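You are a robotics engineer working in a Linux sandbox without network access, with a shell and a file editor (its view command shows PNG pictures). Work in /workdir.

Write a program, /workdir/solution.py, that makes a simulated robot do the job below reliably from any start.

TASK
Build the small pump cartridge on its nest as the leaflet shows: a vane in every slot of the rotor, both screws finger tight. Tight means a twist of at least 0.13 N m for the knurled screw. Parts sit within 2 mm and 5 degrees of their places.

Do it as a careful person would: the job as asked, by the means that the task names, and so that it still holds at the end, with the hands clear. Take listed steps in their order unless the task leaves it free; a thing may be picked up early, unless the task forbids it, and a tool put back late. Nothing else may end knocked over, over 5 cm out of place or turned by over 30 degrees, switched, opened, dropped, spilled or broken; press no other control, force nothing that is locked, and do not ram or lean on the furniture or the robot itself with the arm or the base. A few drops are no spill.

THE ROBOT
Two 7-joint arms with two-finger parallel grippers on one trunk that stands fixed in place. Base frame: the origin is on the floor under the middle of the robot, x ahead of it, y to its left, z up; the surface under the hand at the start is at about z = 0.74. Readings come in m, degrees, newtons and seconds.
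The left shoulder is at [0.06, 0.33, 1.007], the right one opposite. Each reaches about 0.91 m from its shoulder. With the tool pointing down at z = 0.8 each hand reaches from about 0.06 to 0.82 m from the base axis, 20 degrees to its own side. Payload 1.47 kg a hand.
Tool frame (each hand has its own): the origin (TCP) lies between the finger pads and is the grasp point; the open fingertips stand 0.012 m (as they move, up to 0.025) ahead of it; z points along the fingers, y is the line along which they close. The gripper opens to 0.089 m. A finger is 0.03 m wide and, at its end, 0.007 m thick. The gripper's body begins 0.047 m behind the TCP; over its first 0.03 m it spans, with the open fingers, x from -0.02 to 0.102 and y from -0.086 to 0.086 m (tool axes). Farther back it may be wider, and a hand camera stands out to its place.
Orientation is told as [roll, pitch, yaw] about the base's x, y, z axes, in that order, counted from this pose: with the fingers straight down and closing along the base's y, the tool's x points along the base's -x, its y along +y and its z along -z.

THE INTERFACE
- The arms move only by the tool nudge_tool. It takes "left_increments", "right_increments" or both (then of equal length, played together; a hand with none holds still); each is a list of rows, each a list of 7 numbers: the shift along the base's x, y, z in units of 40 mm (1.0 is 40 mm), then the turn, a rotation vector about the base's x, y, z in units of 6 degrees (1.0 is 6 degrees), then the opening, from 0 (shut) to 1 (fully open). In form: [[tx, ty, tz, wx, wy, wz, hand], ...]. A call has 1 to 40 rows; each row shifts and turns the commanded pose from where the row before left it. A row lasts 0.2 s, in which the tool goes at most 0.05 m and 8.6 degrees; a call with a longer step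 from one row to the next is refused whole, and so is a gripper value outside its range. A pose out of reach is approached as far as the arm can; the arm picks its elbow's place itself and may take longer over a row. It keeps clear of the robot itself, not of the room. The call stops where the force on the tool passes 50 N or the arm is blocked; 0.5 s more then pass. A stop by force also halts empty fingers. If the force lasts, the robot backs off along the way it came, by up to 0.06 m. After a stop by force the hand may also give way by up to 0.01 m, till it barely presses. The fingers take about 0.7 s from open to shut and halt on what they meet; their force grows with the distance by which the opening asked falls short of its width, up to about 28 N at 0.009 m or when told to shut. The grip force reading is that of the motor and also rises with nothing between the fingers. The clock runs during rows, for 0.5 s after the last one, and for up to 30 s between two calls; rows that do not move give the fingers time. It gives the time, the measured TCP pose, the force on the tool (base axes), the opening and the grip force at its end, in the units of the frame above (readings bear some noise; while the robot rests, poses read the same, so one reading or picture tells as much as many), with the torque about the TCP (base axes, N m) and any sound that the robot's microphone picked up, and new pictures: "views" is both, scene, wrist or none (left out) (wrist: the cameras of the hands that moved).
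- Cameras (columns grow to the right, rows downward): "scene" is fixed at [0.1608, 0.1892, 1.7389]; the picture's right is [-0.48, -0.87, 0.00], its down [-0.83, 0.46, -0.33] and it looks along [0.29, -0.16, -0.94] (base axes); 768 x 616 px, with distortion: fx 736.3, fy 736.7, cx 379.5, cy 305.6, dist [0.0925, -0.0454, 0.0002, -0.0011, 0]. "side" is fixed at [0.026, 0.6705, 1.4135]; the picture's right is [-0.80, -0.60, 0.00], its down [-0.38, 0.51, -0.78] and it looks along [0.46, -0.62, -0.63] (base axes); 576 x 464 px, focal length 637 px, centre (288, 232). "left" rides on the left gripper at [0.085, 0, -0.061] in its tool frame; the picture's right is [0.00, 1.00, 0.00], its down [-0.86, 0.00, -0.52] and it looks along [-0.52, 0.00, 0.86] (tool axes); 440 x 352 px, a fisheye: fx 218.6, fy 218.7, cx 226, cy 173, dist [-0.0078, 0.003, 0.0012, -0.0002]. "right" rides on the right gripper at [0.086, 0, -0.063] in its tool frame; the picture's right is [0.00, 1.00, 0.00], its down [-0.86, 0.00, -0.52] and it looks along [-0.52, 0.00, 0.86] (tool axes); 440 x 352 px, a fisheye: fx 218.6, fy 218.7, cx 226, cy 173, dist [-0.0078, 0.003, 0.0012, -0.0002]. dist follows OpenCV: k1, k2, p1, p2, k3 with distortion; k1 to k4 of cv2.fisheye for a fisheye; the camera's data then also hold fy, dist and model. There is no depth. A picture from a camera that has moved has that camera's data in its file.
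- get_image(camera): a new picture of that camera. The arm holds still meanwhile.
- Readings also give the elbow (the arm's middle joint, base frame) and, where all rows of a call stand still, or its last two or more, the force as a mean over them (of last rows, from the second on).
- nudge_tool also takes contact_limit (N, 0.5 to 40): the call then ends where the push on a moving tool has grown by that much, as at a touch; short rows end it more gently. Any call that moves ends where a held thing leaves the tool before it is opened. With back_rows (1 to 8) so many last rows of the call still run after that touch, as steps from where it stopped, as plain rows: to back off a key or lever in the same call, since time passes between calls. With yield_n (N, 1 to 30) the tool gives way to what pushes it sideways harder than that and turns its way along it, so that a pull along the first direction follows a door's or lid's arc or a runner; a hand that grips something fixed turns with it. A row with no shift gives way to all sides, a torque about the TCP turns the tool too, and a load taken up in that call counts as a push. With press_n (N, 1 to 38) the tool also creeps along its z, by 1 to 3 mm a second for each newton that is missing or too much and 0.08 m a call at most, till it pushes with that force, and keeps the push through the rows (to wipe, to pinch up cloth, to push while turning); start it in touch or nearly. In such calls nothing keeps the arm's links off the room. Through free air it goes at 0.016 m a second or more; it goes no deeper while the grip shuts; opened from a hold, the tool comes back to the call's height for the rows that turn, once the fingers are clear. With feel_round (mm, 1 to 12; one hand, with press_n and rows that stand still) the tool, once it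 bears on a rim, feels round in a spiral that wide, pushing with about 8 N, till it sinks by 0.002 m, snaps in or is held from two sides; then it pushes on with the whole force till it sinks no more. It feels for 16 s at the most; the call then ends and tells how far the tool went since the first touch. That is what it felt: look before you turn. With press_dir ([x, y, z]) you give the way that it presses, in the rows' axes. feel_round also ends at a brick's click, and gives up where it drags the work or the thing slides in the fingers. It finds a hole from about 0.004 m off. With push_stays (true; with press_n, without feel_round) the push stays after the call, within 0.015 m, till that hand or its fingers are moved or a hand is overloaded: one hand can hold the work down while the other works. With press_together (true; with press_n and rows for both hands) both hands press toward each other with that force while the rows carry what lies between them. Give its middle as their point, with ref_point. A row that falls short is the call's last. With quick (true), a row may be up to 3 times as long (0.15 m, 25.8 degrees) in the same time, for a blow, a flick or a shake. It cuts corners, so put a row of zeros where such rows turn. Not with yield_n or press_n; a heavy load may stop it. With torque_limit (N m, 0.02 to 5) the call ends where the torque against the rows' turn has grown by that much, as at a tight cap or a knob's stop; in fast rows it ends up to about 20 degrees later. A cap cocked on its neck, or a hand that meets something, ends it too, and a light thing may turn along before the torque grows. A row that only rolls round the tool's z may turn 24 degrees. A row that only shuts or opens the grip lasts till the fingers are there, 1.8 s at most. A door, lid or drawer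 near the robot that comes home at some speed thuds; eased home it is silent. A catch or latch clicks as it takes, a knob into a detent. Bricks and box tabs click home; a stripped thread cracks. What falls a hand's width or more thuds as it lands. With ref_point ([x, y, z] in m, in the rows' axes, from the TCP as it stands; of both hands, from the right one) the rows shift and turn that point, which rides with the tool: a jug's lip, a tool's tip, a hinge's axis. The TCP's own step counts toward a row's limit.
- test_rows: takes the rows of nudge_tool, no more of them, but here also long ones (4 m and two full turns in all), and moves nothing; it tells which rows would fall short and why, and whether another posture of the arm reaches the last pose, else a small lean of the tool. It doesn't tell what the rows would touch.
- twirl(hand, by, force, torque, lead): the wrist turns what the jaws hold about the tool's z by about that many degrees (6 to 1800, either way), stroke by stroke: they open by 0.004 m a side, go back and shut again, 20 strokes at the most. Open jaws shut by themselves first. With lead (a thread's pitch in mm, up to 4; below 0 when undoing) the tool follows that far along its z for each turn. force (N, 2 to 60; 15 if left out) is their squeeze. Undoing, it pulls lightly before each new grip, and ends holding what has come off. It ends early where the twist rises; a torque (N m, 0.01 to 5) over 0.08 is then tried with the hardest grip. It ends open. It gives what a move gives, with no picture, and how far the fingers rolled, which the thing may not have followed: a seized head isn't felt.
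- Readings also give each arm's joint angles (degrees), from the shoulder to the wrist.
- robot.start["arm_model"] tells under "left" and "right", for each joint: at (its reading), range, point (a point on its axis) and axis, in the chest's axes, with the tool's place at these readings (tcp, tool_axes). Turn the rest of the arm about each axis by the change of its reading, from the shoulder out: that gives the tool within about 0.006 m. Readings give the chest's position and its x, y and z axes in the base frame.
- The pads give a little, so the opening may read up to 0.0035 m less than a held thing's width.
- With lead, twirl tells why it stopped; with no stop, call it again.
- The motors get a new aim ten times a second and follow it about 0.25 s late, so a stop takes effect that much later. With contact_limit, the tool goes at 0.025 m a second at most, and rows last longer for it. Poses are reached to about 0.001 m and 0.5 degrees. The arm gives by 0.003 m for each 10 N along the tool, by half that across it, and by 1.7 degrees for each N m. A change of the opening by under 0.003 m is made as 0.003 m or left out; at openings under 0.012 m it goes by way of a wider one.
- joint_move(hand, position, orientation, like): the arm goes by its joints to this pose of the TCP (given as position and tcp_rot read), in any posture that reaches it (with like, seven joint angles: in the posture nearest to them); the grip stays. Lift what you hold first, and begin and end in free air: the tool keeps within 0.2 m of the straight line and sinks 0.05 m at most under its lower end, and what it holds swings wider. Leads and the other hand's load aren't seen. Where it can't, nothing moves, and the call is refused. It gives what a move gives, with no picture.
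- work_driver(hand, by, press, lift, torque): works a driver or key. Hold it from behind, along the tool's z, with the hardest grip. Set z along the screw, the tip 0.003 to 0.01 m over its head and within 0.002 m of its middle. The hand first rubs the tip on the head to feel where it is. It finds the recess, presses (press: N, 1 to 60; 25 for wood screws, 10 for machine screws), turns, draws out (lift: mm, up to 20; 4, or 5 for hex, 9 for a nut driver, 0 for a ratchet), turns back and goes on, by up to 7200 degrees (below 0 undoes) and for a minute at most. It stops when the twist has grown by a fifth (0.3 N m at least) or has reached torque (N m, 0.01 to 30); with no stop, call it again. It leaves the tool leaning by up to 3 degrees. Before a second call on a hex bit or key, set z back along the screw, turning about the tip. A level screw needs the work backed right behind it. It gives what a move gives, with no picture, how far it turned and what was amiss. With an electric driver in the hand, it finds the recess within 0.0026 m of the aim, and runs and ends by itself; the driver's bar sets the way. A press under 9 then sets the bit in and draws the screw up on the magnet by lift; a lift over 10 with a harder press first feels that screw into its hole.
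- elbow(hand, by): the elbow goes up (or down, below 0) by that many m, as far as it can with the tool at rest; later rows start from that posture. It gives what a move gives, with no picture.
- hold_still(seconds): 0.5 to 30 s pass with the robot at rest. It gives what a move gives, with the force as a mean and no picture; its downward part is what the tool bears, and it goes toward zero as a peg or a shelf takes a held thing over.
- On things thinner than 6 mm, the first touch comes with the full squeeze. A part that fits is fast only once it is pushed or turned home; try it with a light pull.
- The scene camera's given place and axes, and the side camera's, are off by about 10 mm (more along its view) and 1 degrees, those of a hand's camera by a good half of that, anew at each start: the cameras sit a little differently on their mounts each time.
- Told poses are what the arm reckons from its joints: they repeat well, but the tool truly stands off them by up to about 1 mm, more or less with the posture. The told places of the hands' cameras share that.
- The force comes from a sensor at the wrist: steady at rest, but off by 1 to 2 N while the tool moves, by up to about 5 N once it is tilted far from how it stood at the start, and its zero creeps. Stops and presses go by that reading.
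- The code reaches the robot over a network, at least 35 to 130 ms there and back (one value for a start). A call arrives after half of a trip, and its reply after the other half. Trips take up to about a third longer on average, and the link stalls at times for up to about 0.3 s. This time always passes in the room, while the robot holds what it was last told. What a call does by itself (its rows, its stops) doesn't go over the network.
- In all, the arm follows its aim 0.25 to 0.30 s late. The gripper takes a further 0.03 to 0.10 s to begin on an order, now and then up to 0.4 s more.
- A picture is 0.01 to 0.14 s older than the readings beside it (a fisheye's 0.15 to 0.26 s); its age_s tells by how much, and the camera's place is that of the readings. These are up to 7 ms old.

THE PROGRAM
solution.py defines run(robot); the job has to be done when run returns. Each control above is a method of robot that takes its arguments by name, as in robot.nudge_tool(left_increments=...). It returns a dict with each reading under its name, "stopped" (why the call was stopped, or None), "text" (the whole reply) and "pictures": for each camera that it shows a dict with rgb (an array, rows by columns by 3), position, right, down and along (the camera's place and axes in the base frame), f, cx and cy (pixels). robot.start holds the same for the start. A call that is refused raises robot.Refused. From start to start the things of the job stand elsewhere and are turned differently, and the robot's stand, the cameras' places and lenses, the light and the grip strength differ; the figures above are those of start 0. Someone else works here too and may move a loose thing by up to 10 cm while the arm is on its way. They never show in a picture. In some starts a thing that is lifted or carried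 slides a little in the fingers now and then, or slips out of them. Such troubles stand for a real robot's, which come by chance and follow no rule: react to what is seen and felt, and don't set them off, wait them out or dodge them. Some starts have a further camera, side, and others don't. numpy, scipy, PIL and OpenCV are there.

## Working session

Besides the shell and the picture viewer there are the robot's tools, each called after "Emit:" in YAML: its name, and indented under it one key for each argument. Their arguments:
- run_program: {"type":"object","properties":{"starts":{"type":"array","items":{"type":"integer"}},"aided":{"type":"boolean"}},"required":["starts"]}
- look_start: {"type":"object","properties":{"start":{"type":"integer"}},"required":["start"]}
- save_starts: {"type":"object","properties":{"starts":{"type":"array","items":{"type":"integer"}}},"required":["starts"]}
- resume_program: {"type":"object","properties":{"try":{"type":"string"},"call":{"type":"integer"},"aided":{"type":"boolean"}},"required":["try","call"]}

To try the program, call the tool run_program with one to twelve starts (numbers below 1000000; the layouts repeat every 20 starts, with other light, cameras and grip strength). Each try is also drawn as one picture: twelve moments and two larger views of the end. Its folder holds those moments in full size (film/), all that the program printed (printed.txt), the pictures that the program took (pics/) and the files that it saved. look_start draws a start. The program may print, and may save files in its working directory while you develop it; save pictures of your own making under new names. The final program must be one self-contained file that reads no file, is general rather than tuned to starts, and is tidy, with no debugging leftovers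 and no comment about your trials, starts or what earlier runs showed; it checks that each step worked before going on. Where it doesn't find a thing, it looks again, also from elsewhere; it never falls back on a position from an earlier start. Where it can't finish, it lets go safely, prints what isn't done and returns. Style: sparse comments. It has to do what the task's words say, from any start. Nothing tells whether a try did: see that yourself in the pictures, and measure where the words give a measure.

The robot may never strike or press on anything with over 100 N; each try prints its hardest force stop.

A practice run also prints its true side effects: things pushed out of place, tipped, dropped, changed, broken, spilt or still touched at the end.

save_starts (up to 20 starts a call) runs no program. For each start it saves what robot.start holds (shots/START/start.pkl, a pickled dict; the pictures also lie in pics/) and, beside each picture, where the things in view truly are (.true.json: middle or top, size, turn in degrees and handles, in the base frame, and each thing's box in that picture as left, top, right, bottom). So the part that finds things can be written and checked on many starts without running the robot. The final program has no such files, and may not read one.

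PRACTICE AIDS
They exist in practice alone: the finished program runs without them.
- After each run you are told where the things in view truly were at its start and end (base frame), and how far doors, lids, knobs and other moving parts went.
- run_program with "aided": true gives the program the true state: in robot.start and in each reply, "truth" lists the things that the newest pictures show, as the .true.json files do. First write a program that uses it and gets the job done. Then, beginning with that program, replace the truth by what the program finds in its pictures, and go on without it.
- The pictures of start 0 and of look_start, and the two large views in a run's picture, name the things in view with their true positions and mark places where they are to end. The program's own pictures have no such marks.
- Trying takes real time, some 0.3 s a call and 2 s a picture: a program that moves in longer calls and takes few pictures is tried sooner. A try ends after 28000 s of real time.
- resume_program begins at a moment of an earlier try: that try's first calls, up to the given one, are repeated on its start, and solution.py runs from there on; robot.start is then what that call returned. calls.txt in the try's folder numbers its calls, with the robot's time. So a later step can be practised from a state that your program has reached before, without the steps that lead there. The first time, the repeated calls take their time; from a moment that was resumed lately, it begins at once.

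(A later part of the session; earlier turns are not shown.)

Emit:
run_program:
  starts: [86,87,88,89,90,91,92,93,94,95,96,97]

```text
start 86: the program ran to its end; ended at 1183 s after 448 calls; force stops 0; side effects: none; picture: runs/049_start86/film.png
truly, at the start (base frame, m): outlet plate middle [0.632, 0.242, 0.75], turned -45.0 degrees; small cam ring middle [0.596, 0.382, 0.752], turned 95.0 degrees; slotted rotor middle [0.486, 0.162, 0.752], turned -64.0 degrees; small vane middle [0.434, -0.075, 0.757], turned 1.0 degrees; small vane middle [0.435, -0.109, 0.757], turned 1.0 degrees; small vane middle [0.435, -0.143, 0.757], turned 1.0 degrees; small vane middle [0.436, -0.177, 0.757], turned 1.0 degrees; small vane middle [0.437, -0.211, 0.757], turned 1.0 degrees; small vane middle [0.474, -0.074, 0.757], turned 1.0 degrees; small vane middle [0.475, -0.108, 0.757], turned 1.0 degrees; small vane middle [0.475, -0.142, 0.757], turned 1.0 degrees; small vane middle [0.476, -0.176, 0.757], turned 1.0 degrees; small vane middle [0.477, -0.21, 0.757], turned 1.0 degrees; inlet cover middle [0.643, 0.043, 0.753], turned -135.0 degrees; short dowel middle [0.65, -0.129, 0.771], turned -75.0 degrees; short dowel middle [0.661, -0.168, 0.771], turned -75.0 degrees
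truly, at the end (base frame, m): outlet plate middle [0.55, 0.049, 0.77], turned -90.0 degrees; small cam ring middle [0.55, 0.049, 0.792], turned 91.0 degrees; slotted rotor middle [0.55, 0.05, 0.792], turned -56.0 degrees; small vane middle [0.563, 0.067, 0.792], turned 52.0 degrees; small vane middle [0.55, 0.071, 0.792], turned 88.0 degrees; small vane middle [0.549, 0.028, 0.792], turned 89.0 degrees; small vane middle [0.562, 0.032, 0.792], turned -55.0 degrees; small vane middle [0.538, 0.067, 0.792], turned -56.0 degrees; small vane middle [0.529, 0.044, 0.792], turned 17.0 degrees; small vane middle [0.57, 0.056, 0.792], turned 17.0 degrees; small vane middle [0.529, 0.057, 0.792], turned -20.0 degrees; small vane middle [0.57, 0.042, 0.792], turned -19.0 degrees; small vane middle [0.536, 0.032, 0.792], turned 52.0 degrees; inlet cover middle [0.549, 0.05, 0.817], turned -90.0 degrees; short dowel middle [0.514, 0.049, 0.797], turned -31.0 degrees; short dowel middle [0.585, 0.05, 0.797], turned 1.0 degrees
The cartridge is built and both screws are tight.

start 87: the program ran to its end; ended at 1148 s after 476 calls; force stops 0; side effects: none; picture: runs/049_start87/film.png
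truly, at the start (base frame, m): outlet plate middle [0.604, 0.1, 0.75], turned -120.0 degrees; small cam ring middle [0.445, 0.275, 0.752], turned -139.0 degrees; slotted rotor middle [0.407, -0.061, 0.752], turned 58.0 degrees; small vane middle [0.447, -0.151, 0.757], turned -15.0 degrees; small vane middle [0.438, -0.184, 0.757], turned -15.0 degrees; small vane middle [0.429, -0.217, 0.757], turned -15.0 degrees; small vane middle [0.42, -0.25, 0.757], turned -15.0 degrees; small vane middle [0.412, -0.283, 0.757], turned -15.0 degrees; small vane middle [0.485, -0.162, 0.757], turned -15.0 degrees; small vane middle [0.477, -0.195, 0.757], turned -15.0 degrees; small vane middle [0.468, -0.227, 0.757], turned -15.0 degrees; small vane middle [0.459, -0.26, 0.757], turned -15.0 degrees; small vane middle [0.45, -0.293, 0.757], turned -15.0 degrees; inlet cover middle [0.602, 0.35, 0.753], turned -61.0 degrees; short dowel middle [0.573, -0.206, 0.771], turned -100.0 degrees; short dowel middle [0.566, -0.245, 0.771], turned -100.0 degrees
truly, at the end (base frame, m): outlet plate middle [0.55, -0.001, 0.77], turned -91.0 degrees; small cam ring middle [0.55, 0.0, 0.792], turned -91.0 degrees; slotted rotor middle [0.55, 0.0, 0.792], turned 53.0 degrees; small vane middle [0.563, 0.017, 0.792], turned 53.0 degrees; small vane middle [0.53, 0.007, 0.792], turned -19.0 degrees; small vane middle [0.53, -0.007, 0.792], turned 17.0 degrees; small vane middle [0.571, -0.007, 0.792], turned -19.0 degrees; small vane middle [0.571, 0.006, 0.792], turned 18.0 degrees; small vane middle [0.538, 0.017, 0.792], turned -55.0 degrees; small vane middle [0.563, -0.018, 0.792], turned -55.0 degrees; small vane middle [0.55, 0.021, 0.792], turned 89.0 degrees; small vane middle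 [0.55, -0.022, 0.792], turned 89.0 degrees; small vane middle [0.537, -0.018, 0.792], turned 53.0 degrees; inlet cover middle [0.55, -0.001, 0.817], turned -91.0 degrees; short dowel middle [0.515, 0.0, 0.797], turned -31.0 degrees; short dowel middle [0.586, -0.001, 0.797], turned 3.0 degrees
The cartridge is built and both screws are tight.

start 88: the program ran to its end; ended at 1102 s after 469 calls; force stops 0; side effects: none; picture: runs/049_start88/film.png
truly, at the start (base frame, m): outlet plate middle [0.552, 0.072, 0.75], turned -97.0 degrees; small cam ring middle [0.518, 0.368, 0.752], turned 151.0 degrees; slotted rotor middle [0.586, 0.178, 0.752], turned -12.0 degrees; small vane middle [0.506, -0.062, 0.757], turned -3.0 degrees; small vane middle [0.504, -0.096, 0.757], turned -3.0 degrees; small vane middle [0.502, -0.13, 0.757], turned -3.0 degrees; small vane middle [0.5, -0.164, 0.757], turned -3.0 degrees; small vane middle [0.498, -0.198, 0.757], turned -3.0 degrees; small vane middle [0.546, -0.065, 0.757], turned -3.0 degrees; small vane middle [0.544, -0.099, 0.757], turned -3.0 degrees; small vane middle [0.542, -0.133, 0.757], turned -3.0 degrees; small vane middle [0.54, -0.167, 0.757], turned -3.0 degrees; small vane middle [0.538, -0.2, 0.757], turned -3.0 degrees; inlet cover middle [0.681, 0.404, 0.753], turned 132.0 degrees; short dowel middle [0.661, -0.143, 0.771], turned -61.0 degrees; short dowel middle [0.68, -0.178, 0.771], turned -61.0 degrees
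truly, at the end (base frame, m): outlet plate middle [0.65, 0.049, 0.77], turned -91.0 degrees; small cam ring middle [0.65, 0.049, 0.792], turned 88.0 degrees; slotted rotor middle [0.65, 0.049, 0.792], turned -19.0 degrees; small vane middle [0.663, 0.066, 0.792], turned 53.0 degrees; small vane middle [0.629, 0.056, 0.792], turned -19.0 degrees; small vane middle [0.671, 0.042, 0.792], turned -19.0 degrees; small vane middle [0.671, 0.055, 0.792], turned 17.0 degrees; small vane middle [0.63, 0.043, 0.792], turned 17.0 degrees; small vane middle [0.663, 0.031, 0.792], turned -55.0 degrees; small vane middle [0.65, 0.027, 0.792], turned 89.0 degrees; small vane middle [0.638, 0.067, 0.792], turned -55.0 degrees; small vane middle [0.651, 0.07, 0.792], turned 89.0 degrees; small vane middle [0.637, 0.031, 0.792], turned 53.0 degrees; inlet cover middle [0.65, 0.049, 0.817], turned 88.0 degrees; short dowel middle [0.615, 0.05, 0.797], turned -31.0 degrees; short dowel middle [0.686, 0.048, 0.798], turned -2.0 degrees
The cartridge is built and both screws are tight.

start 89: the program ran to its end; ended at 1090 s after 449 calls; force stops 0; side effects: none; picture: runs/049_start89/film.png
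truly, at the start (base frame, m): outlet plate middle [0.395, 0.063, 0.75], turned 179.0 degrees; small cam ring middle [0.487, 0.429, 0.752], turned -41.0 degrees; slotted rotor middle [0.477, 0.161, 0.752], turned -159.0 degrees; small vane middle [0.366, -0.127, 0.757], turned 9.0 degrees; small vane middle [0.372, -0.161, 0.757], turned 9.0 degrees; small vane middle [0.377, -0.195, 0.757], turned 9.0 degrees; small vane middle [0.383, -0.228, 0.757], turned 9.0 degrees; small vane middle [0.388, -0.262, 0.757], turned 9.0 degrees; small vane middle [0.406, -0.121, 0.757], turned 9.0 degrees; small vane middle [0.411, -0.154, 0.757], turned 9.0 degrees; small vane middle [0.417, -0.188, 0.757], turned 9.0 degrees; small vane middle [0.422, -0.222, 0.757], turned 9.0 degrees; small vane middle [0.428, -0.255, 0.757], turned 9.0 degrees; inlet cover middle [0.562, 0.274, 0.753], turned -105.0 degrees; short dowel middle [0.509, -0.068, 0.771], turned -71.0 degrees; short dowel middle [0.521, -0.106, 0.771], turned -71.0 degrees
truly, at the end (base frame, m): outlet plate middle [0.5, 0.049, 0.77], turned -92.0 degrees; small cam ring middle [0.5, 0.05, 0.792], turned -91.0 degrees; slotted rotor middle [0.5, 0.05, 0.792], turned 160.0 degrees; small vane middle [0.513, 0.067, 0.792], turned 52.0 degrees; small vane middle [0.501, 0.071, 0.792], turned 88.0 degrees; small vane middle [0.499, 0.029, 0.792], turned 88.0 degrees; small vane middle [0.512, 0.032, 0.792], turned -56.0 degrees; small vane middle [0.488, 0.068, 0.792], turned 124.0 degrees; small vane middle [0.479, 0.044, 0.792], turned 16.0 degrees; small vane middle [0.521, 0.056, 0.792], turned 16.0 degrees; small vane middle [0.479, 0.057, 0.792], turned -20.0 degrees; small vane middle [0.52, 0.042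, 0.792], turned -21.0 degrees; small vane middle [0.487, 0.033, 0.792], turned 52.0 degrees; inlet cover middle [0.5, 0.05, 0.817], turned -92.0 degrees; short dowel middle [0.464, 0.051, 0.797], turned -41.0 degrees; short dowel middle [0.535, 0.049, 0.797], turned -9.0 degrees
The cartridge is built and both screws are tight.

start 90: the program ran to its end; ended at 1141 s after 489 calls; force stops 0; side effects: none; picture: runs/049_start90/film.png
truly, at the start (base frame, m): outlet plate middle [0.484, 0.199, 0.75], turned -40.0 degrees; small cam ring middle [0.618, 0.227, 0.752], turned 158.0 degrees; slotted rotor middle [0.52, 0.029, 0.752], turned 64.0 degrees; small vane middle [0.525, -0.098, 0.757], turned 8.0 degrees; small vane middle [0.53, -0.132, 0.757], turned 8.0 degrees; small vane middle [0.534, -0.166, 0.757], turned 8.0 degrees; small vane middle [0.539, -0.199, 0.757], turned 8.0 degrees; small vane middle [0.543, -0.233, 0.757], turned 8.0 degrees; small vane middle [0.565, -0.093, 0.757], turned 8.0 degrees; small vane middle [0.569, -0.127, 0.757], turned 8.0 degrees; small vane middle [0.574, -0.16, 0.757], turned 8.0 degrees; small vane middle [0.578, -0.194, 0.757], turned 8.0 degrees; small vane middle [0.583, -0.228, 0.757], turned 8.0 degrees; inlet cover middle [0.667, 0.398, 0.753], turned 82.0 degrees; short dowel middle [0.649, -0.032, 0.771], turned -61.0 degrees; short dowel middle [0.668, -0.067, 0.771], turned -61.0 degrees
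truly, at the end (base frame, m): outlet plate middle [0.6, 0.1, 0.77], turned -92.0 degrees; small cam ring middle [0.6, 0.1, 0.792], turned 89.0 degrees; slotted rotor middle [0.6, 0.1, 0.792], turned 89.0 degrees; small vane middle [0.587, 0.083, 0.792], turned 53.0 degrees; small vane middle [0.6, 0.121, 0.792], turned 89.0 degrees; small vane middle [0.599, 0.078, 0.792], turned 89.0 degrees; small vane middle [0.612, 0.082, 0.792], turned -55.0 degrees; small vane middle [0.587, 0.118, 0.792], turned 125.0 degrees; small vane middle [0.62, 0.106, 0.792], turned 18.0 degrees; small vane middle [0.612, 0.117, 0.792], turned 53.0 degrees; small vane middle [0.62, 0.093, 0.792], turned -19.0 degrees; small vane middle [0.579, 0.094, 0.792], turned 17.0 degrees; small vane middle [0.58, 0.107, 0.792], turned -19.0 degrees; inlet cover middle [0.6, 0.1, 0.817], turned 89.0 degrees; short dowel middle [0.565, 0.101, 0.797], turned -30.0 degrees; short dowel middle [0.635, 0.099, 0.797], turned -2.0 degrees
The cartridge is built and both screws are tight.

start 91: the program ran to its end; ended at 1102 s after 477 calls; force stops 0; side effects: none; picture: runs/049_start91/film.png
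truly, at the start (base frame, m): outlet plate middle [0.434, -0.022, 0.75], turned -144.0 degrees; small cam ring middle [0.511, 0.348, 0.752], turned -6.0 degrees; slotted rotor middle [0.679, 0.255, 0.752], turned 133.0 degrees; small vane middle [0.481, -0.162, 0.757], turned 5.0 degrees; small vane middle [0.485, -0.196, 0.757], turned 5.0 degrees; small vane middle [0.488, -0.23, 0.757], turned 5.0 degrees; small vane middle [0.491, -0.264, 0.757], turned 5.0 degrees; small vane middle [0.494, -0.297, 0.757], turned 5.0 degrees; small vane middle [0.521, -0.158, 0.757], turned 5.0 degrees; small vane middle [0.524, -0.192, 0.757], turned 5.0 degrees; small vane middle [0.528, -0.226, 0.757], turned 5.0 degrees; small vane middle [0.531, -0.26, 0.757], turned 5.0 degrees; small vane middle [0.534, -0.294, 0.757], turned 5.0 degrees; inlet cover middle [0.432, 0.18, 0.753], turned 173.0 degrees; short dowel middle [0.607, -0.109, 0.771], turned -87.0 degrees; short dowel middle [0.608, -0.149, 0.771], turned -87.0 degrees
truly, at the end (base frame, m): outlet plate middle [0.55, 0.0, 0.77], turned -91.0 degrees; small cam ring middle [0.55, 0.0, 0.792], turned -91.0 degrees; slotted rotor middle [0.55, 0.0, 0.792], turned 90.0 degrees; small vane middle [0.537, -0.018, 0.792], turned 54.0 degrees; small vane middle [0.55, -0.022, 0.792], turned 90.0 degrees; small vane middle [0.563, -0.018, 0.792], turned -55.0 degrees; small vane middle [0.55, 0.022, 0.792], turned 90.0 degrees; small vane middle [0.538, 0.017, 0.792], turned 126.0 degrees; small vane middle [0.572, 0.007, 0.792], turned 18.0 degrees; small vane middle [0.529, -0.007, 0.792], turned 18.0 degrees; small vane middle [0.57, -0.007, 0.792], turned -19.0 degrees; small vane middle [0.53, 0.006, 0.792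], turned -18.0 degrees; small vane middle [0.563, 0.017, 0.792], turned 54.0 degrees; inlet cover middle [0.55, 0.0, 0.817], turned 89.0 degrees; short dowel middle [0.515, 0.0, 0.797], turned -16.0 degrees; short dowel middle [0.585, -0.001, 0.797], turned 13.0 degrees
The cartridge is built and both screws are tight.

start 92: the program ran to its end; ended at 1184 s after 460 calls; force stops 0; side effects: none; picture: runs/049_start92/film.png
truly, at the start (base frame, m): outlet plate middle [0.39, 0.141, 0.75], turned -109.0 degrees; small cam ring middle [0.421, 0.378, 0.752], turned -28.0 degrees; slotted rotor middle [0.546, 0.039, 0.752], turned 130.0 degrees; small vane middle [0.324, -0.172, 0.757], turned 26.0 degrees; small vane middle [0.339, -0.202, 0.757], turned 26.0 degrees; small vane middle [0.354, -0.233, 0.757], turned 26.0 degrees; small vane middle [0.369, -0.263, 0.757], turned 26.0 degrees; small vane middle [0.383, -0.294, 0.757], turned 26.0 degrees; small vane middle [0.36, -0.154, 0.757], turned 26.0 degrees; small vane middle [0.375, -0.185, 0.757], turned 26.0 degrees; small vane middle [0.39, -0.215, 0.757], turned 26.0 degrees; small vane middle [0.405, -0.246, 0.757], turned 26.0 degrees; small vane middle [0.419, -0.276, 0.757], turned 26.0 degrees; inlet cover middle [0.555, 0.302, 0.753], turned -52.0 degrees; short dowel middle [0.515, -0.148, 0.771], turned -87.0 degrees; short dowel middle [0.516, -0.188, 0.771], turned -87.0 degrees
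truly, at the end (base frame, m): outlet plate middle [0.45, -0.001, 0.77], turned -90.0 degrees; small cam ring middle [0.45, 0.0, 0.792], turned -90.0 degrees; slotted rotor middle [0.45, 0.0, 0.792], turned 128.0 degrees; small vane middle [0.437, -0.019, 0.792], turned 56.0 degrees; small vane middle [0.45, -0.022, 0.792], turned 92.0 degrees; small vane middle [0.45, 0.021, 0.792], turned 92.0 degrees; small vane middle [0.463, -0.017, 0.792], turned 128.0 degrees; small vane middle [0.437, 0.017, 0.792], turned 128.0 degrees; small vane middle [0.429, -0.007, 0.792], turned 18.0 degrees; small vane middle [0.47, 0.007, 0.792], turned 20.0 degrees; small vane middle [0.43, 0.006, 0.792], turned -17.0 degrees; small vane middle [0.47, -0.006, 0.792], turned -17.0 degrees; small vane middle [0.462, 0.018, 0.792], turned 56.0 degrees; inlet cover middle [0.45, 0.0, 0.817], turned -90.0 degrees; short dowel middle [0.414, 0.0, 0.797], turned -37.0 degrees; short dowel middle [0.485, -0.001, 0.797], turned -14.0 degrees
The cartridge is built and both screws are tight.

start 93: the program ran to its end; ended at 1128 s after 485 calls; force stops 0; side effects: none; picture: runs/049_start93/film.png
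truly, at the start (base frame, m): outlet plate middle [0.445, 0.118, 0.75], turned 126.0 degrees; small cam ring middle [0.416, 0.269, 0.752], turned -20.0 degrees; slotted rotor middle [0.584, 0.05, 0.752], turned -26.0 degrees; small vane middle [0.39, -0.092, 0.757], turned 17.0 degrees; small vane middle [0.4, -0.124, 0.757], turned 17.0 degrees; small vane middle [0.41, -0.157, 0.757], turned 17.0 degrees; small vane middle [0.421, -0.189, 0.757], turned 17.0 degrees; small vane middle [0.431, -0.222, 0.757], turned 17.0 degrees; small vane middle [0.428, -0.08, 0.757], turned 17.0 degrees; small vane middle [0.439, -0.112, 0.757], turned 17.0 degrees; small vane middle [0.449, -0.145, 0.757], turned 17.0 degrees; small vane middle [0.459, -0.177, 0.757], turned 17.0 degrees; small vane middle [0.469, -0.21, 0.757], turned 17.0 degrees; inlet cover middle [0.566, 0.313, 0.753], turned 79.0 degrees; short dowel middle [0.547, -0.155, 0.771], turned -68.0 degrees; short dowel middle [0.562, -0.192, 0.771], turned -68.0 degrees
truly, at the end (base frame, m): outlet plate middle [0.5, -0.001, 0.77], turned 91.0 degrees; small cam ring middle [0.5, -0.001, 0.792], turned -89.0 degrees; slotted rotor middle [0.5, 0.0, 0.792], turned -53.0 degrees; inlet cover middle [0.501, -0.001, 0.817], turned 90.0 degrees; short dowel middle [0.465, -0.001, 0.797], turned -37.0 degrees; short dowel middle [0.536, 0.0, 0.798], turned -6.0 degrees; knurled screw middle [0.475, 0.024, 0.81], turned -94.0 degrees; knurled screw middle [0.525, -0.025, 0.81], turned -90.0 degrees
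The cartridge is built and both screws are tight.

start 94: the program ran to its end; ended at 1017 s after 465 calls; force stops 0; side effects: none; picture: runs/049_start94/film.png
truly, at the start (base frame, m): outlet plate middle [0.729, -0.009, 0.75], turned -14.0 degrees; small cam ring middle [0.653, 0.215, 0.752], turned -75.0 degrees; slotted rotor middle [0.537, -0.064, 0.752], turned 9.0 degrees; small vane middle [0.511, -0.234, 0.757], turned 12.0 degrees; small vane middle [0.519, -0.267, 0.757], turned 12.0 degrees; small vane middle [0.526, -0.3, 0.757], turned 12.0 degrees; small vane middle [0.533, -0.333, 0.757], turned 12.0 degrees; small vane middle [0.541, -0.367, 0.757], turned 12.0 degrees; small vane middle [0.55, -0.225, 0.757], turned 12.0 degrees; small vane middle [0.558, -0.258, 0.757], turned 12.0 degrees; small vane middle [0.565, -0.291, 0.757], turned 12.0 degrees; small vane middle [0.572, -0.325, 0.757], turned 12.0 degrees; small vane middle [0.58, -0.358, 0.757], turned 12.0 degrees; inlet cover middle [0.608, 0.091, 0.753], turned -55.0 degrees; short dowel middle [0.734, -0.183, 0.771], turned -120.0 degrees; short dowel middle [0.714, -0.218, 0.771], turned -120.0 degrees
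truly, at the end (base frame, m): outlet plate middle [0.65, -0.051, 0.77], turned -89.0 degrees; small cam ring middle [0.65, -0.051, 0.792], turned -89.0 degrees; slotted rotor middle [0.65, -0.051, 0.792], turned 18.0 degrees; small vane middle [0.638, -0.068, 0.792], turned 54.0 degrees; small vane middle [0.651, -0.072, 0.792], turned 90.0 degrees; small vane middle [0.663, -0.068, 0.792], turned -53.0 degrees; small vane middle [0.65, -0.03, 0.792], turned 92.0 degrees; small vane middle [0.638, -0.034, 0.792], turned 127.0 degrees; small vane middle [0.629, -0.058, 0.792], turned 18.0 degrees; small vane middle [0.67, -0.044, 0.792], turned 18.0 degrees; small vane middle [0.671, -0.057, 0.792], turned -17.0 degrees; small vane middle [0.629, -0.044, 0.792], turned -18.0 degrees; small vane middle [0.662, -0.034, 0.792], turned 54.0 degrees; inlet cover middle [0.478, -0.029, 0.753], turned 35.0 degrees; short dowel middle [0.685, -0.051, 0.798], turned -180.0 degrees; short dowel middle [0.614, -0.051, 0.798], turned -11.0 degrees
Stopped: no hand can bring the cover to its place. Not done: fit the cover, put in the screws, tighten the screws.

start 95: the program ran to its end; ended at 1104 s after 465 calls; force stops 0; side effects: none; picture: runs/049_start95/film.png
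truly, at the start (base frame, m): outlet plate middle [0.501, 0.145, 0.75], turned 93.0 degrees; small cam ring middle [0.726, 0.446, 0.752], turned -166.0 degrees; slotted rotor middle [0.623, 0.267, 0.752], turned -54.0 degrees; small vane middle [0.536, 0.03, 0.757], turned -7.0 degrees; small vane middle [0.532, -0.003, 0.757], turned -7.0 degrees; small vane middle [0.528, -0.037, 0.757], turned -7.0 degrees; small vane middle [0.523, -0.071, 0.757], turned -7.0 degrees; small vane middle [0.519, -0.105, 0.757], turned -7.0 degrees; small vane middle [0.576, 0.025, 0.757], turned -7.0 degrees; small vane middle [0.572, -0.008, 0.757], turned -7.0 degrees; small vane middle [0.567, -0.042, 0.757], turned -7.0 degrees; small vane middle [0.563, -0.076, 0.757], turned -7.0 degrees; small vane middle [0.559, -0.11, 0.757], turned -7.0 degrees; inlet cover middle [0.739, 0.205, 0.753], turned -61.0 degrees; short dowel middle [0.756, -0.036, 0.771], turned -124.0 degrees; short dowel middle [0.733, -0.069, 0.771], turned -124.0 degrees
truly, at the end (base frame, m): outlet plate middle [0.65, 0.1, 0.77], turned 90.0 degrees; small cam ring middle [0.65, 0.1, 0.792], turned 91.0 degrees; slotted rotor middle [0.65, 0.1, 0.792], turned -54.0 degrees; small vane middle [0.671, 0.094, 0.792], turned -18.0 degrees; small vane middle [0.637, 0.082, 0.792], turned 54.0 degrees; small vane middle [0.671, 0.107, 0.792], turned 18.0 degrees; small vane middle [0.63, 0.107, 0.792], turned -19.0 degrees; small vane middle [0.63, 0.093, 0.792], turned 20.0 degrees; small vane middle [0.637, 0.118, 0.792], turned -54.0 degrees; small vane middle [0.65, 0.122, 0.792], turned 90.0 degrees; small vane middle [0.663, 0.082, 0.792], turned -54.0 degrees; small vane middle [0.65, 0.079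, 0.792], turned 90.0 degrees; small vane middle [0.663, 0.117, 0.792], turned 54.0 degrees; inlet cover middle [0.65, 0.1, 0.817], turned -90.0 degrees; short dowel middle [0.615, 0.1, 0.797], turned -150.0 degrees; short dowel middle [0.686, 0.1, 0.797], turned -120.0 degrees
The cartridge is built and both screws are tight.

start 96: the program ran to its end; ended at 1106 s after 448 calls; force stops 0; side effects: none; picture: runs/049_start96/film.png
truly, at the start (base frame, m): outlet plate middle [0.436, 0.164, 0.75], turned 51.0 degrees; small cam ring middle [0.45, 0.049, 0.752], turned 2.0 degrees; slotted rotor middle [0.424, 0.274, 0.752], turned -84.0 degrees; small vane middle [0.484, -0.054, 0.757], turned -4.0 degrees; small vane middle [0.482, -0.088, 0.757], turned -4.0 degrees; small vane middle [0.48, -0.122, 0.757], turned -4.0 degrees; small vane middle [0.477, -0.156, 0.757], turned -4.0 degrees; small vane middle [0.475, -0.19, 0.757], turned -4.0 degrees; small vane middle [0.524, -0.057, 0.757], turned -4.0 degrees; small vane middle [0.522, -0.091, 0.757], turned -4.0 degrees; small vane middle [0.519, -0.125, 0.757], turned -4.0 degrees; small vane middle [0.517, -0.159, 0.757], turned -4.0 degrees; small vane middle [0.515, -0.193, 0.757], turned -4.0 degrees; inlet cover middle [0.587, 0.246, 0.753], turned -90.0 degrees; short dowel middle [0.653, -0.105, 0.771], turned -82.0 degrees; short dowel middle [0.659, -0.144, 0.771], turned -82.0 degrees
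truly, at the end (base frame, m): outlet plate middle [0.55, 0.05, 0.77], turned 90.0 degrees; small cam ring middle [0.549, 0.05, 0.792], turned -90.0 degrees; slotted rotor middle [0.55, 0.05, 0.792], turned -90.0 degrees; small vane middle [0.571, 0.044, 0.792], turned -18.0 degrees; small vane middle [0.537, 0.033, 0.792], turned 54.0 degrees; small vane middle [0.57, 0.057, 0.792], turned 18.0 degrees; small vane middle [0.529, 0.044, 0.792], turned 17.0 degrees; small vane middle [0.529, 0.057, 0.792], turned -18.0 degrees; small vane middle [0.563, 0.033, 0.792], turned -54.0 degrees; small vane middle [0.55, 0.028, 0.792], turned 90.0 degrees; small vane middle [0.538, 0.068, 0.792], turned -54.0 degrees; small vane middle [0.55, 0.072, 0.792], turned 89.0 degrees; small vane middle [0.563, 0.068, 0.792], turned 54.0 degrees; inlet cover middle [0.55, 0.05, 0.817], turned -90.0 degrees; short dowel middle [0.514, 0.05, 0.797], turned -30.0 degrees; short dowel middle [0.585, 0.05, 0.797], turned 0.0 degrees
The cartridge is built and both screws are tight.

start 97: the program ran to its end; ended at 1420 s after 607 calls; force stops 0; side effects: none; picture: runs/049_start97/film.png
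truly, at the start (base frame, m): outlet plate middle [0.592, 0.197, 0.75], turned -92.0 degrees; small cam ring middle [0.431, 0.191, 0.752], turned -119.0 degrees; slotted rotor middle [0.656, 0.068, 0.752], turned 57.0 degrees; small vane middle [0.462, -0.042, 0.757], turned -12.0 degrees; small vane middle [0.455, -0.076, 0.757], turned -12.0 degrees; small vane middle [0.448, -0.109, 0.757], turned -12.0 degrees; small vane middle [0.441, -0.142, 0.757], turned -12.0 degrees; small vane middle [0.433, -0.175, 0.757], turned -12.0 degrees; small vane middle [0.501, -0.051, 0.757], turned -12.0 degrees; small vane middle [0.494, -0.084, 0.757], turned -12.0 degrees; small vane middle [0.487, -0.117, 0.757], turned -12.0 degrees; small vane middle [0.48, -0.15, 0.757], turned -12.0 degrees; small vane middle [0.472, -0.184, 0.757], turned -12.0 degrees; inlet cover middle [0.554, 0.38, 0.753], turned 161.0 degrees; short dowel middle [0.593, -0.091, 0.771], turned -101.0 degrees; short dowel middle [0.585, -0.13, 0.771], turned -101.0 degrees
truly, at the end (base frame, m): outlet plate middle [0.55, 0.1, 0.77], turned -90.0 degrees; small cam ring middle [0.551, 0.1, 0.792], turned -90.0 degrees; slotted rotor middle [0.55, 0.1, 0.792], turned 54.0 degrees; small vane middle [0.538, 0.082, 0.792], turned 54.0 degrees; small vane middle [0.572, 0.093, 0.792], turned -18.0 degrees; small vane middle [0.53, 0.106, 0.792], turned -18.0 degrees; small vane middle [0.529, 0.093, 0.792], turned 18.0 degrees; small vane middle [0.571, 0.106, 0.792], turned 17.0 degrees; small vane middle [0.563, 0.082, 0.792], turned -54.0 degrees; small vane middle [0.55, 0.078, 0.792], turned 90.0 degrees; small vane middle [0.538, 0.117, 0.792], turned -54.0 degrees; small vane middle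 [0.55, 0.121, 0.792], turned 90.0 degrees; small vane middle [0.563, 0.117, 0.792], turned 54.0 degrees; inlet cover middle [0.551, 0.099, 0.817], turned 90.0 degrees; short dowel middle [0.515, 0.1, 0.797], turned -30.0 degrees; short dowel middle [0.586, 0.099, 0.797], turned 6.0 degrees
The cartridge is built and both screws are tight.
```

```bash
cd /workdir; cmp solution.py dev/final_049.py && echo same; wc solution.py; ls runs/049_start94 runs/049_start93; cat runs/049_start94/printed.txt | tail -30; cat runs/049_start93/printed.txt | tail; ls runs/049_start93/pics | tail -30
```

```text
same
 1825 11307 92478 solution.py
runs/049_start93:
calls.txt
film
film.png
pics
printed.txt
solution.py

runs/049_start94:
calls.txt
film
film.png
pics
printed.txt
solution.py
Stopped: no hand can bring the cover to its place. Not done: fit the cover, put in the screws, tighten the screws.
The cartridge is built and both screws are tight.
368_left.json
368_left.png
377_left.json
377_left.png
383_left.json
383_left.png
397_left.json
397_left.png
403_left.json
403_left.png
414_left.json
414_left.png
421_left.json
421_left.png
439_left.json
439_left.png
444_left.json
444_left.png
447_left.json
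447_left.png
461_left.json
461_left.png
466_right.json
466_right.png
473_right.json
473_right.png
481_right.json
481_right.png
487_right.json
487_right.png
```

View /workdir/runs/049_start94/film.png

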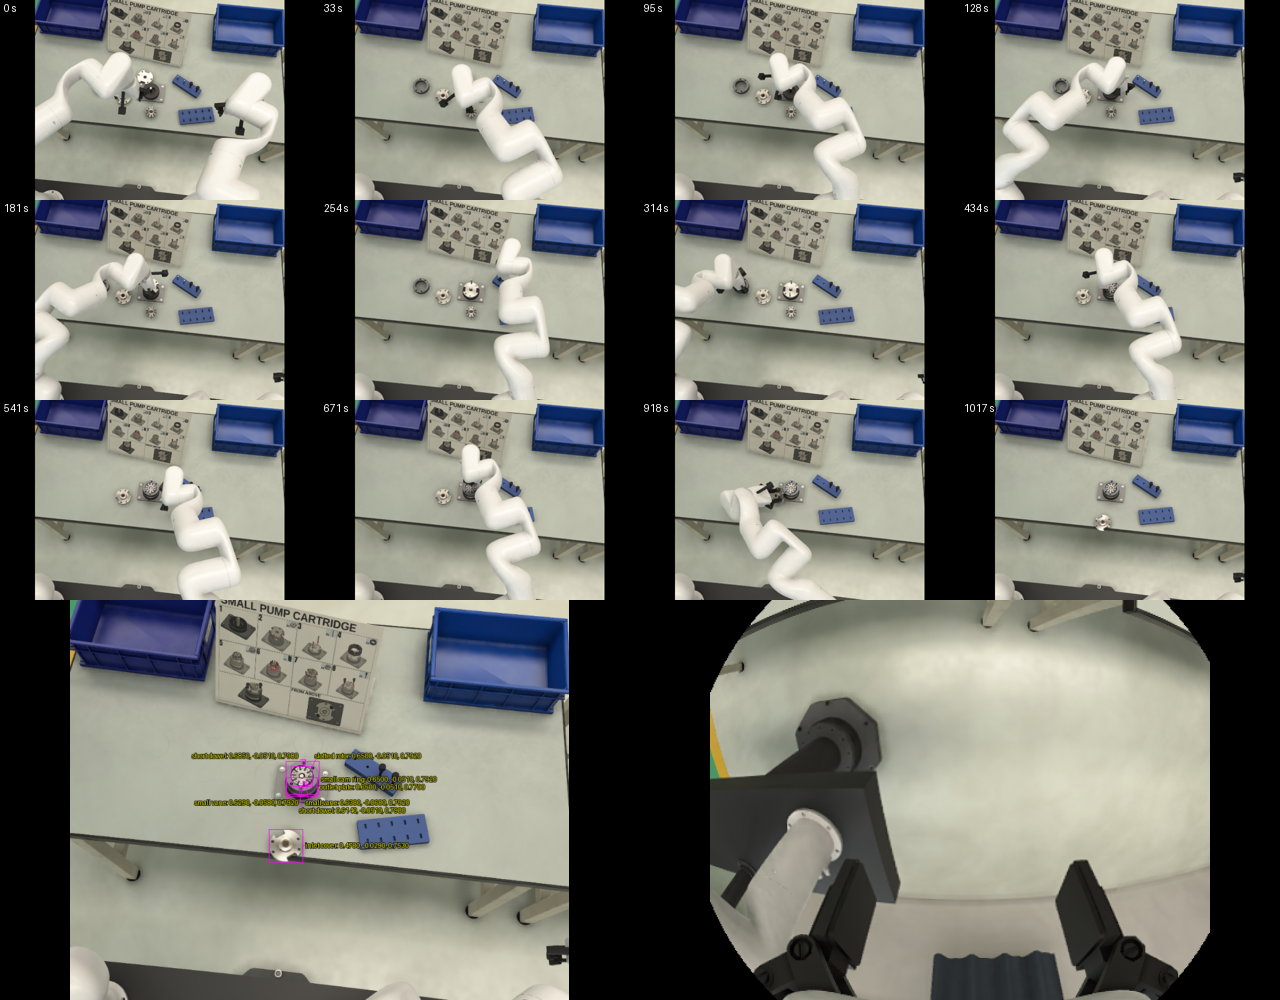

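View /workdir/runs/049_start93/film.png

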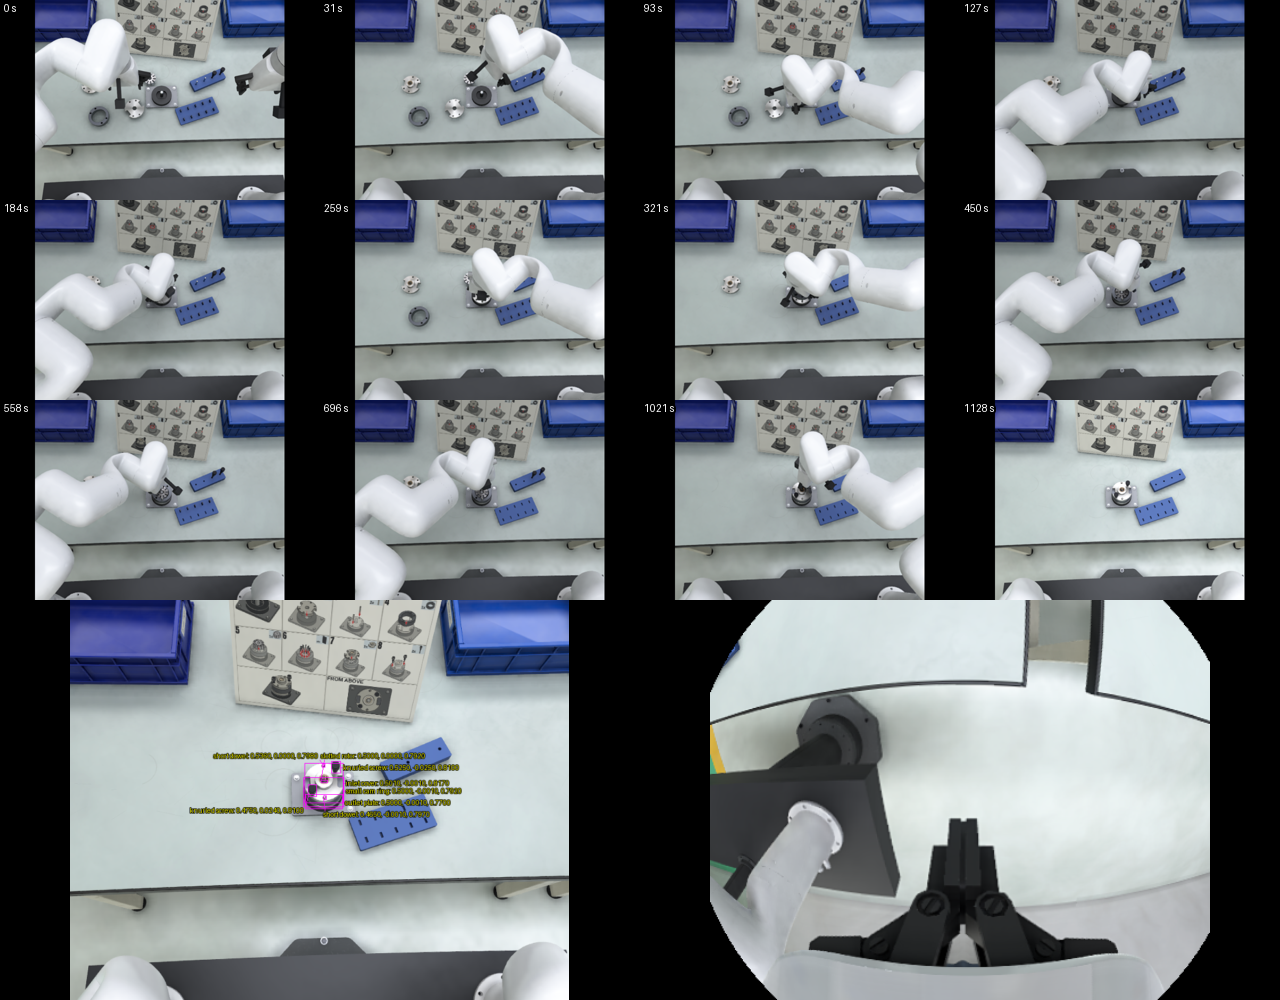

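```bash
cd /workdir; tail -45 runs/049_start94/calls.txt | cut -c1-220; ls runs/049_start94/pics | tail -16; grep -n "no hand can bring" -B45 -A12 solution.py | head -150
```

```text
421 827.4 s get_image
422 831.2 s nudge_tool
423 831.3 s get_image
424 835.0 s nudge_tool
425 835.1 s get_image
426 859.7 s nudge_tool
427 859.8 s get_image
428 863.5 s nudge_tool
429 863.5 s get_image
430 867.4 s nudge_tool
431 867.5 s get_image
432 871.4 s nudge_tool
433 871.5 s get_image
434 875.1 s nudge_tool
435 875.2 s get_image
436 911.1 s nudge_tool
437 912.5 s nudge_tool
438 912.6 s get_image
439 914.1 s nudge_tool
440 918.3 s nudge_tool
441 919.8 s nudge_tool
442 921.4 s nudge_tool
443 921.5 s get_image
444 923.1 s nudge_tool
445 926.0 s nudge_tool
446 929.4 s nudge_tool
447 929.5 s get_image
448 933.6 s nudge_tool
449 933.8 s get_image
450 937.8 s nudge_tool
451 937.9 s get_image
452 942.0 s nudge_tool
453 942.1 s get_image
454 969.9 s nudge_tool
455 970.0 s get_image
456 973.6 s nudge_tool
457 973.7 s get_image
458 977.6 s nudge_tool
459 977.7 s get_image
460 981.5 s nudge_tool
461 981.6 s get_image
462 985.3 s nudge_tool
463 985.4 s get_image
464 1012.5 s nudge_tool
465 1017.2 s joint_move
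497_right.json
497_right.png
499_right.json
499_right.png
501_right.json
501_right.png
504_right.json
504_right.png
506_right.json
506_right.png
508_right.json
508_right.png
510_right.json
510_right.png
512_right.json
512_right.png
1292-        if part in self.large:
1293-            yield upright_grasps(part), self.stands(part)
1294-        elif not part.parent:
1295-            if abs(lean - 88) < 10:
1296-                yield upending_grasps(part), self.stands(part) if part.name == "vane" else self.seats(part)
1297-            yield lifting_grasps(part), [seat for arm in self.arms
1298-                                         for seat in itertools.islice(self.berths(part, arm), 8)]
1299-
1300-    def room(self, points, posts):
1301-        """The clearance of a hand from things and from the leaflet, which leans behind the free bench."""
1302-        return min(clearance(points, posts), self.back - (points[:, 0] - 0.45 * (points[:, 2] - TABLE)).max())
1303-
1304-    def plan(self, part):
1305-        """The best arm, grasp and seat for a part; after each miss at a fallen one, things get a wider berth."""
1306-        posts, shapes = self.posts(part), functools.cache(hand_points)
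1307-        avoided, middle = posts.copy(), part.pose @ frame(part.kind.outline.middle)
1308-        if not part.parent and part not in self.large:
1309-            avoided[:, 5] += 2 * sum(apart(miss, middle) < 45 for miss in part.misses)
1310-        for grasps, seats in self.ways(part):
1311-            best = (math.inf, None)
1312-            for grasp in sorted(grasps, key=lambda grasp: grasp.cost):
1313-                if grasp.cost > best[0] - 3:
1314-                    break
1315-                pick, points = grasp.part @ grasp.hand, shapes(grasp.width, grasp.opening)
1316-                arms = [arm for arm in self.arms if arm.reaches(pick) and arm.reaches(shifted(pick, UP * 80), 4)]
1317-                room = self.room(apply(pick, points), avoided) if arms else 0
1318-                if room < 1:
1319-                    continue
1320-                cost = grasp.cost + 40 / room + sum(8 for miss in part.misses if np.abs(miss - pick).max() < 2)
1321-                for seat in seats:
1322-                    place = seat.pose @ grasp.hand
1323-                    place = shifted(place, UP * max(0, seat.floor + 2 - lowest_finger(place, grasp.width)))
1324-                    able = [arm for arm in arms if arm.reaches(place) and arm.reaches(shifted(place, UP * 60), 4)]
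1325-                    if not able or cost > best[0]:
1326-                        continue
1327-                    space = self.room(apply(place, points), posts)
1328-                    for arm in able if space > 1 else ():
1329-                        total = (cost + 20 / space + 60 / min(arm.slack(pick), arm.slack(place))
1330-                                 + 2 * (arm is not self.active) + abs(arm.winding(pick) - arm.winding(place)) / 120)
1331-                        if seat.host is self.rotor:
1332-                            total += self.slot_span(seat.pose)[1] - RING_BORE[1]
1333-                        if total < best[0]:
1334-                            best = (total, (arm, grasp, seat))
1335-            if best[1]:
1336-                return best[1]
1337:        raise Cramped(f"no hand can bring the {part.name} to its place")
1338-
1339-    def slot_span(self, pose):
1340-        """From the rotor's middle through a vane's place: the direction, and how far it is to the ring."""
1341-        way = polar(1, bearing(pose[:3, 3] - self.rotor.pose[:3, 3]))
1342-        bore = inverse(self.ring.pose @ flat(yaw=135))
1343-        start, step = apply(bore, self.rotor.pose[:3, 3])[:2] / RING_BORE, (bore[:3, :3] @ way)[:2] / RING_BORE
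1344-        return way, max(np.roots([step @ step, 2 * start @ step, start @ start - 1]).real)
1345-
1346-    def pick(self, part):
1347-        if part.parent and part.parent not in self.inspected:
1348-            self.inspect(part.parent)
1349-        for attempt in range(5):
```

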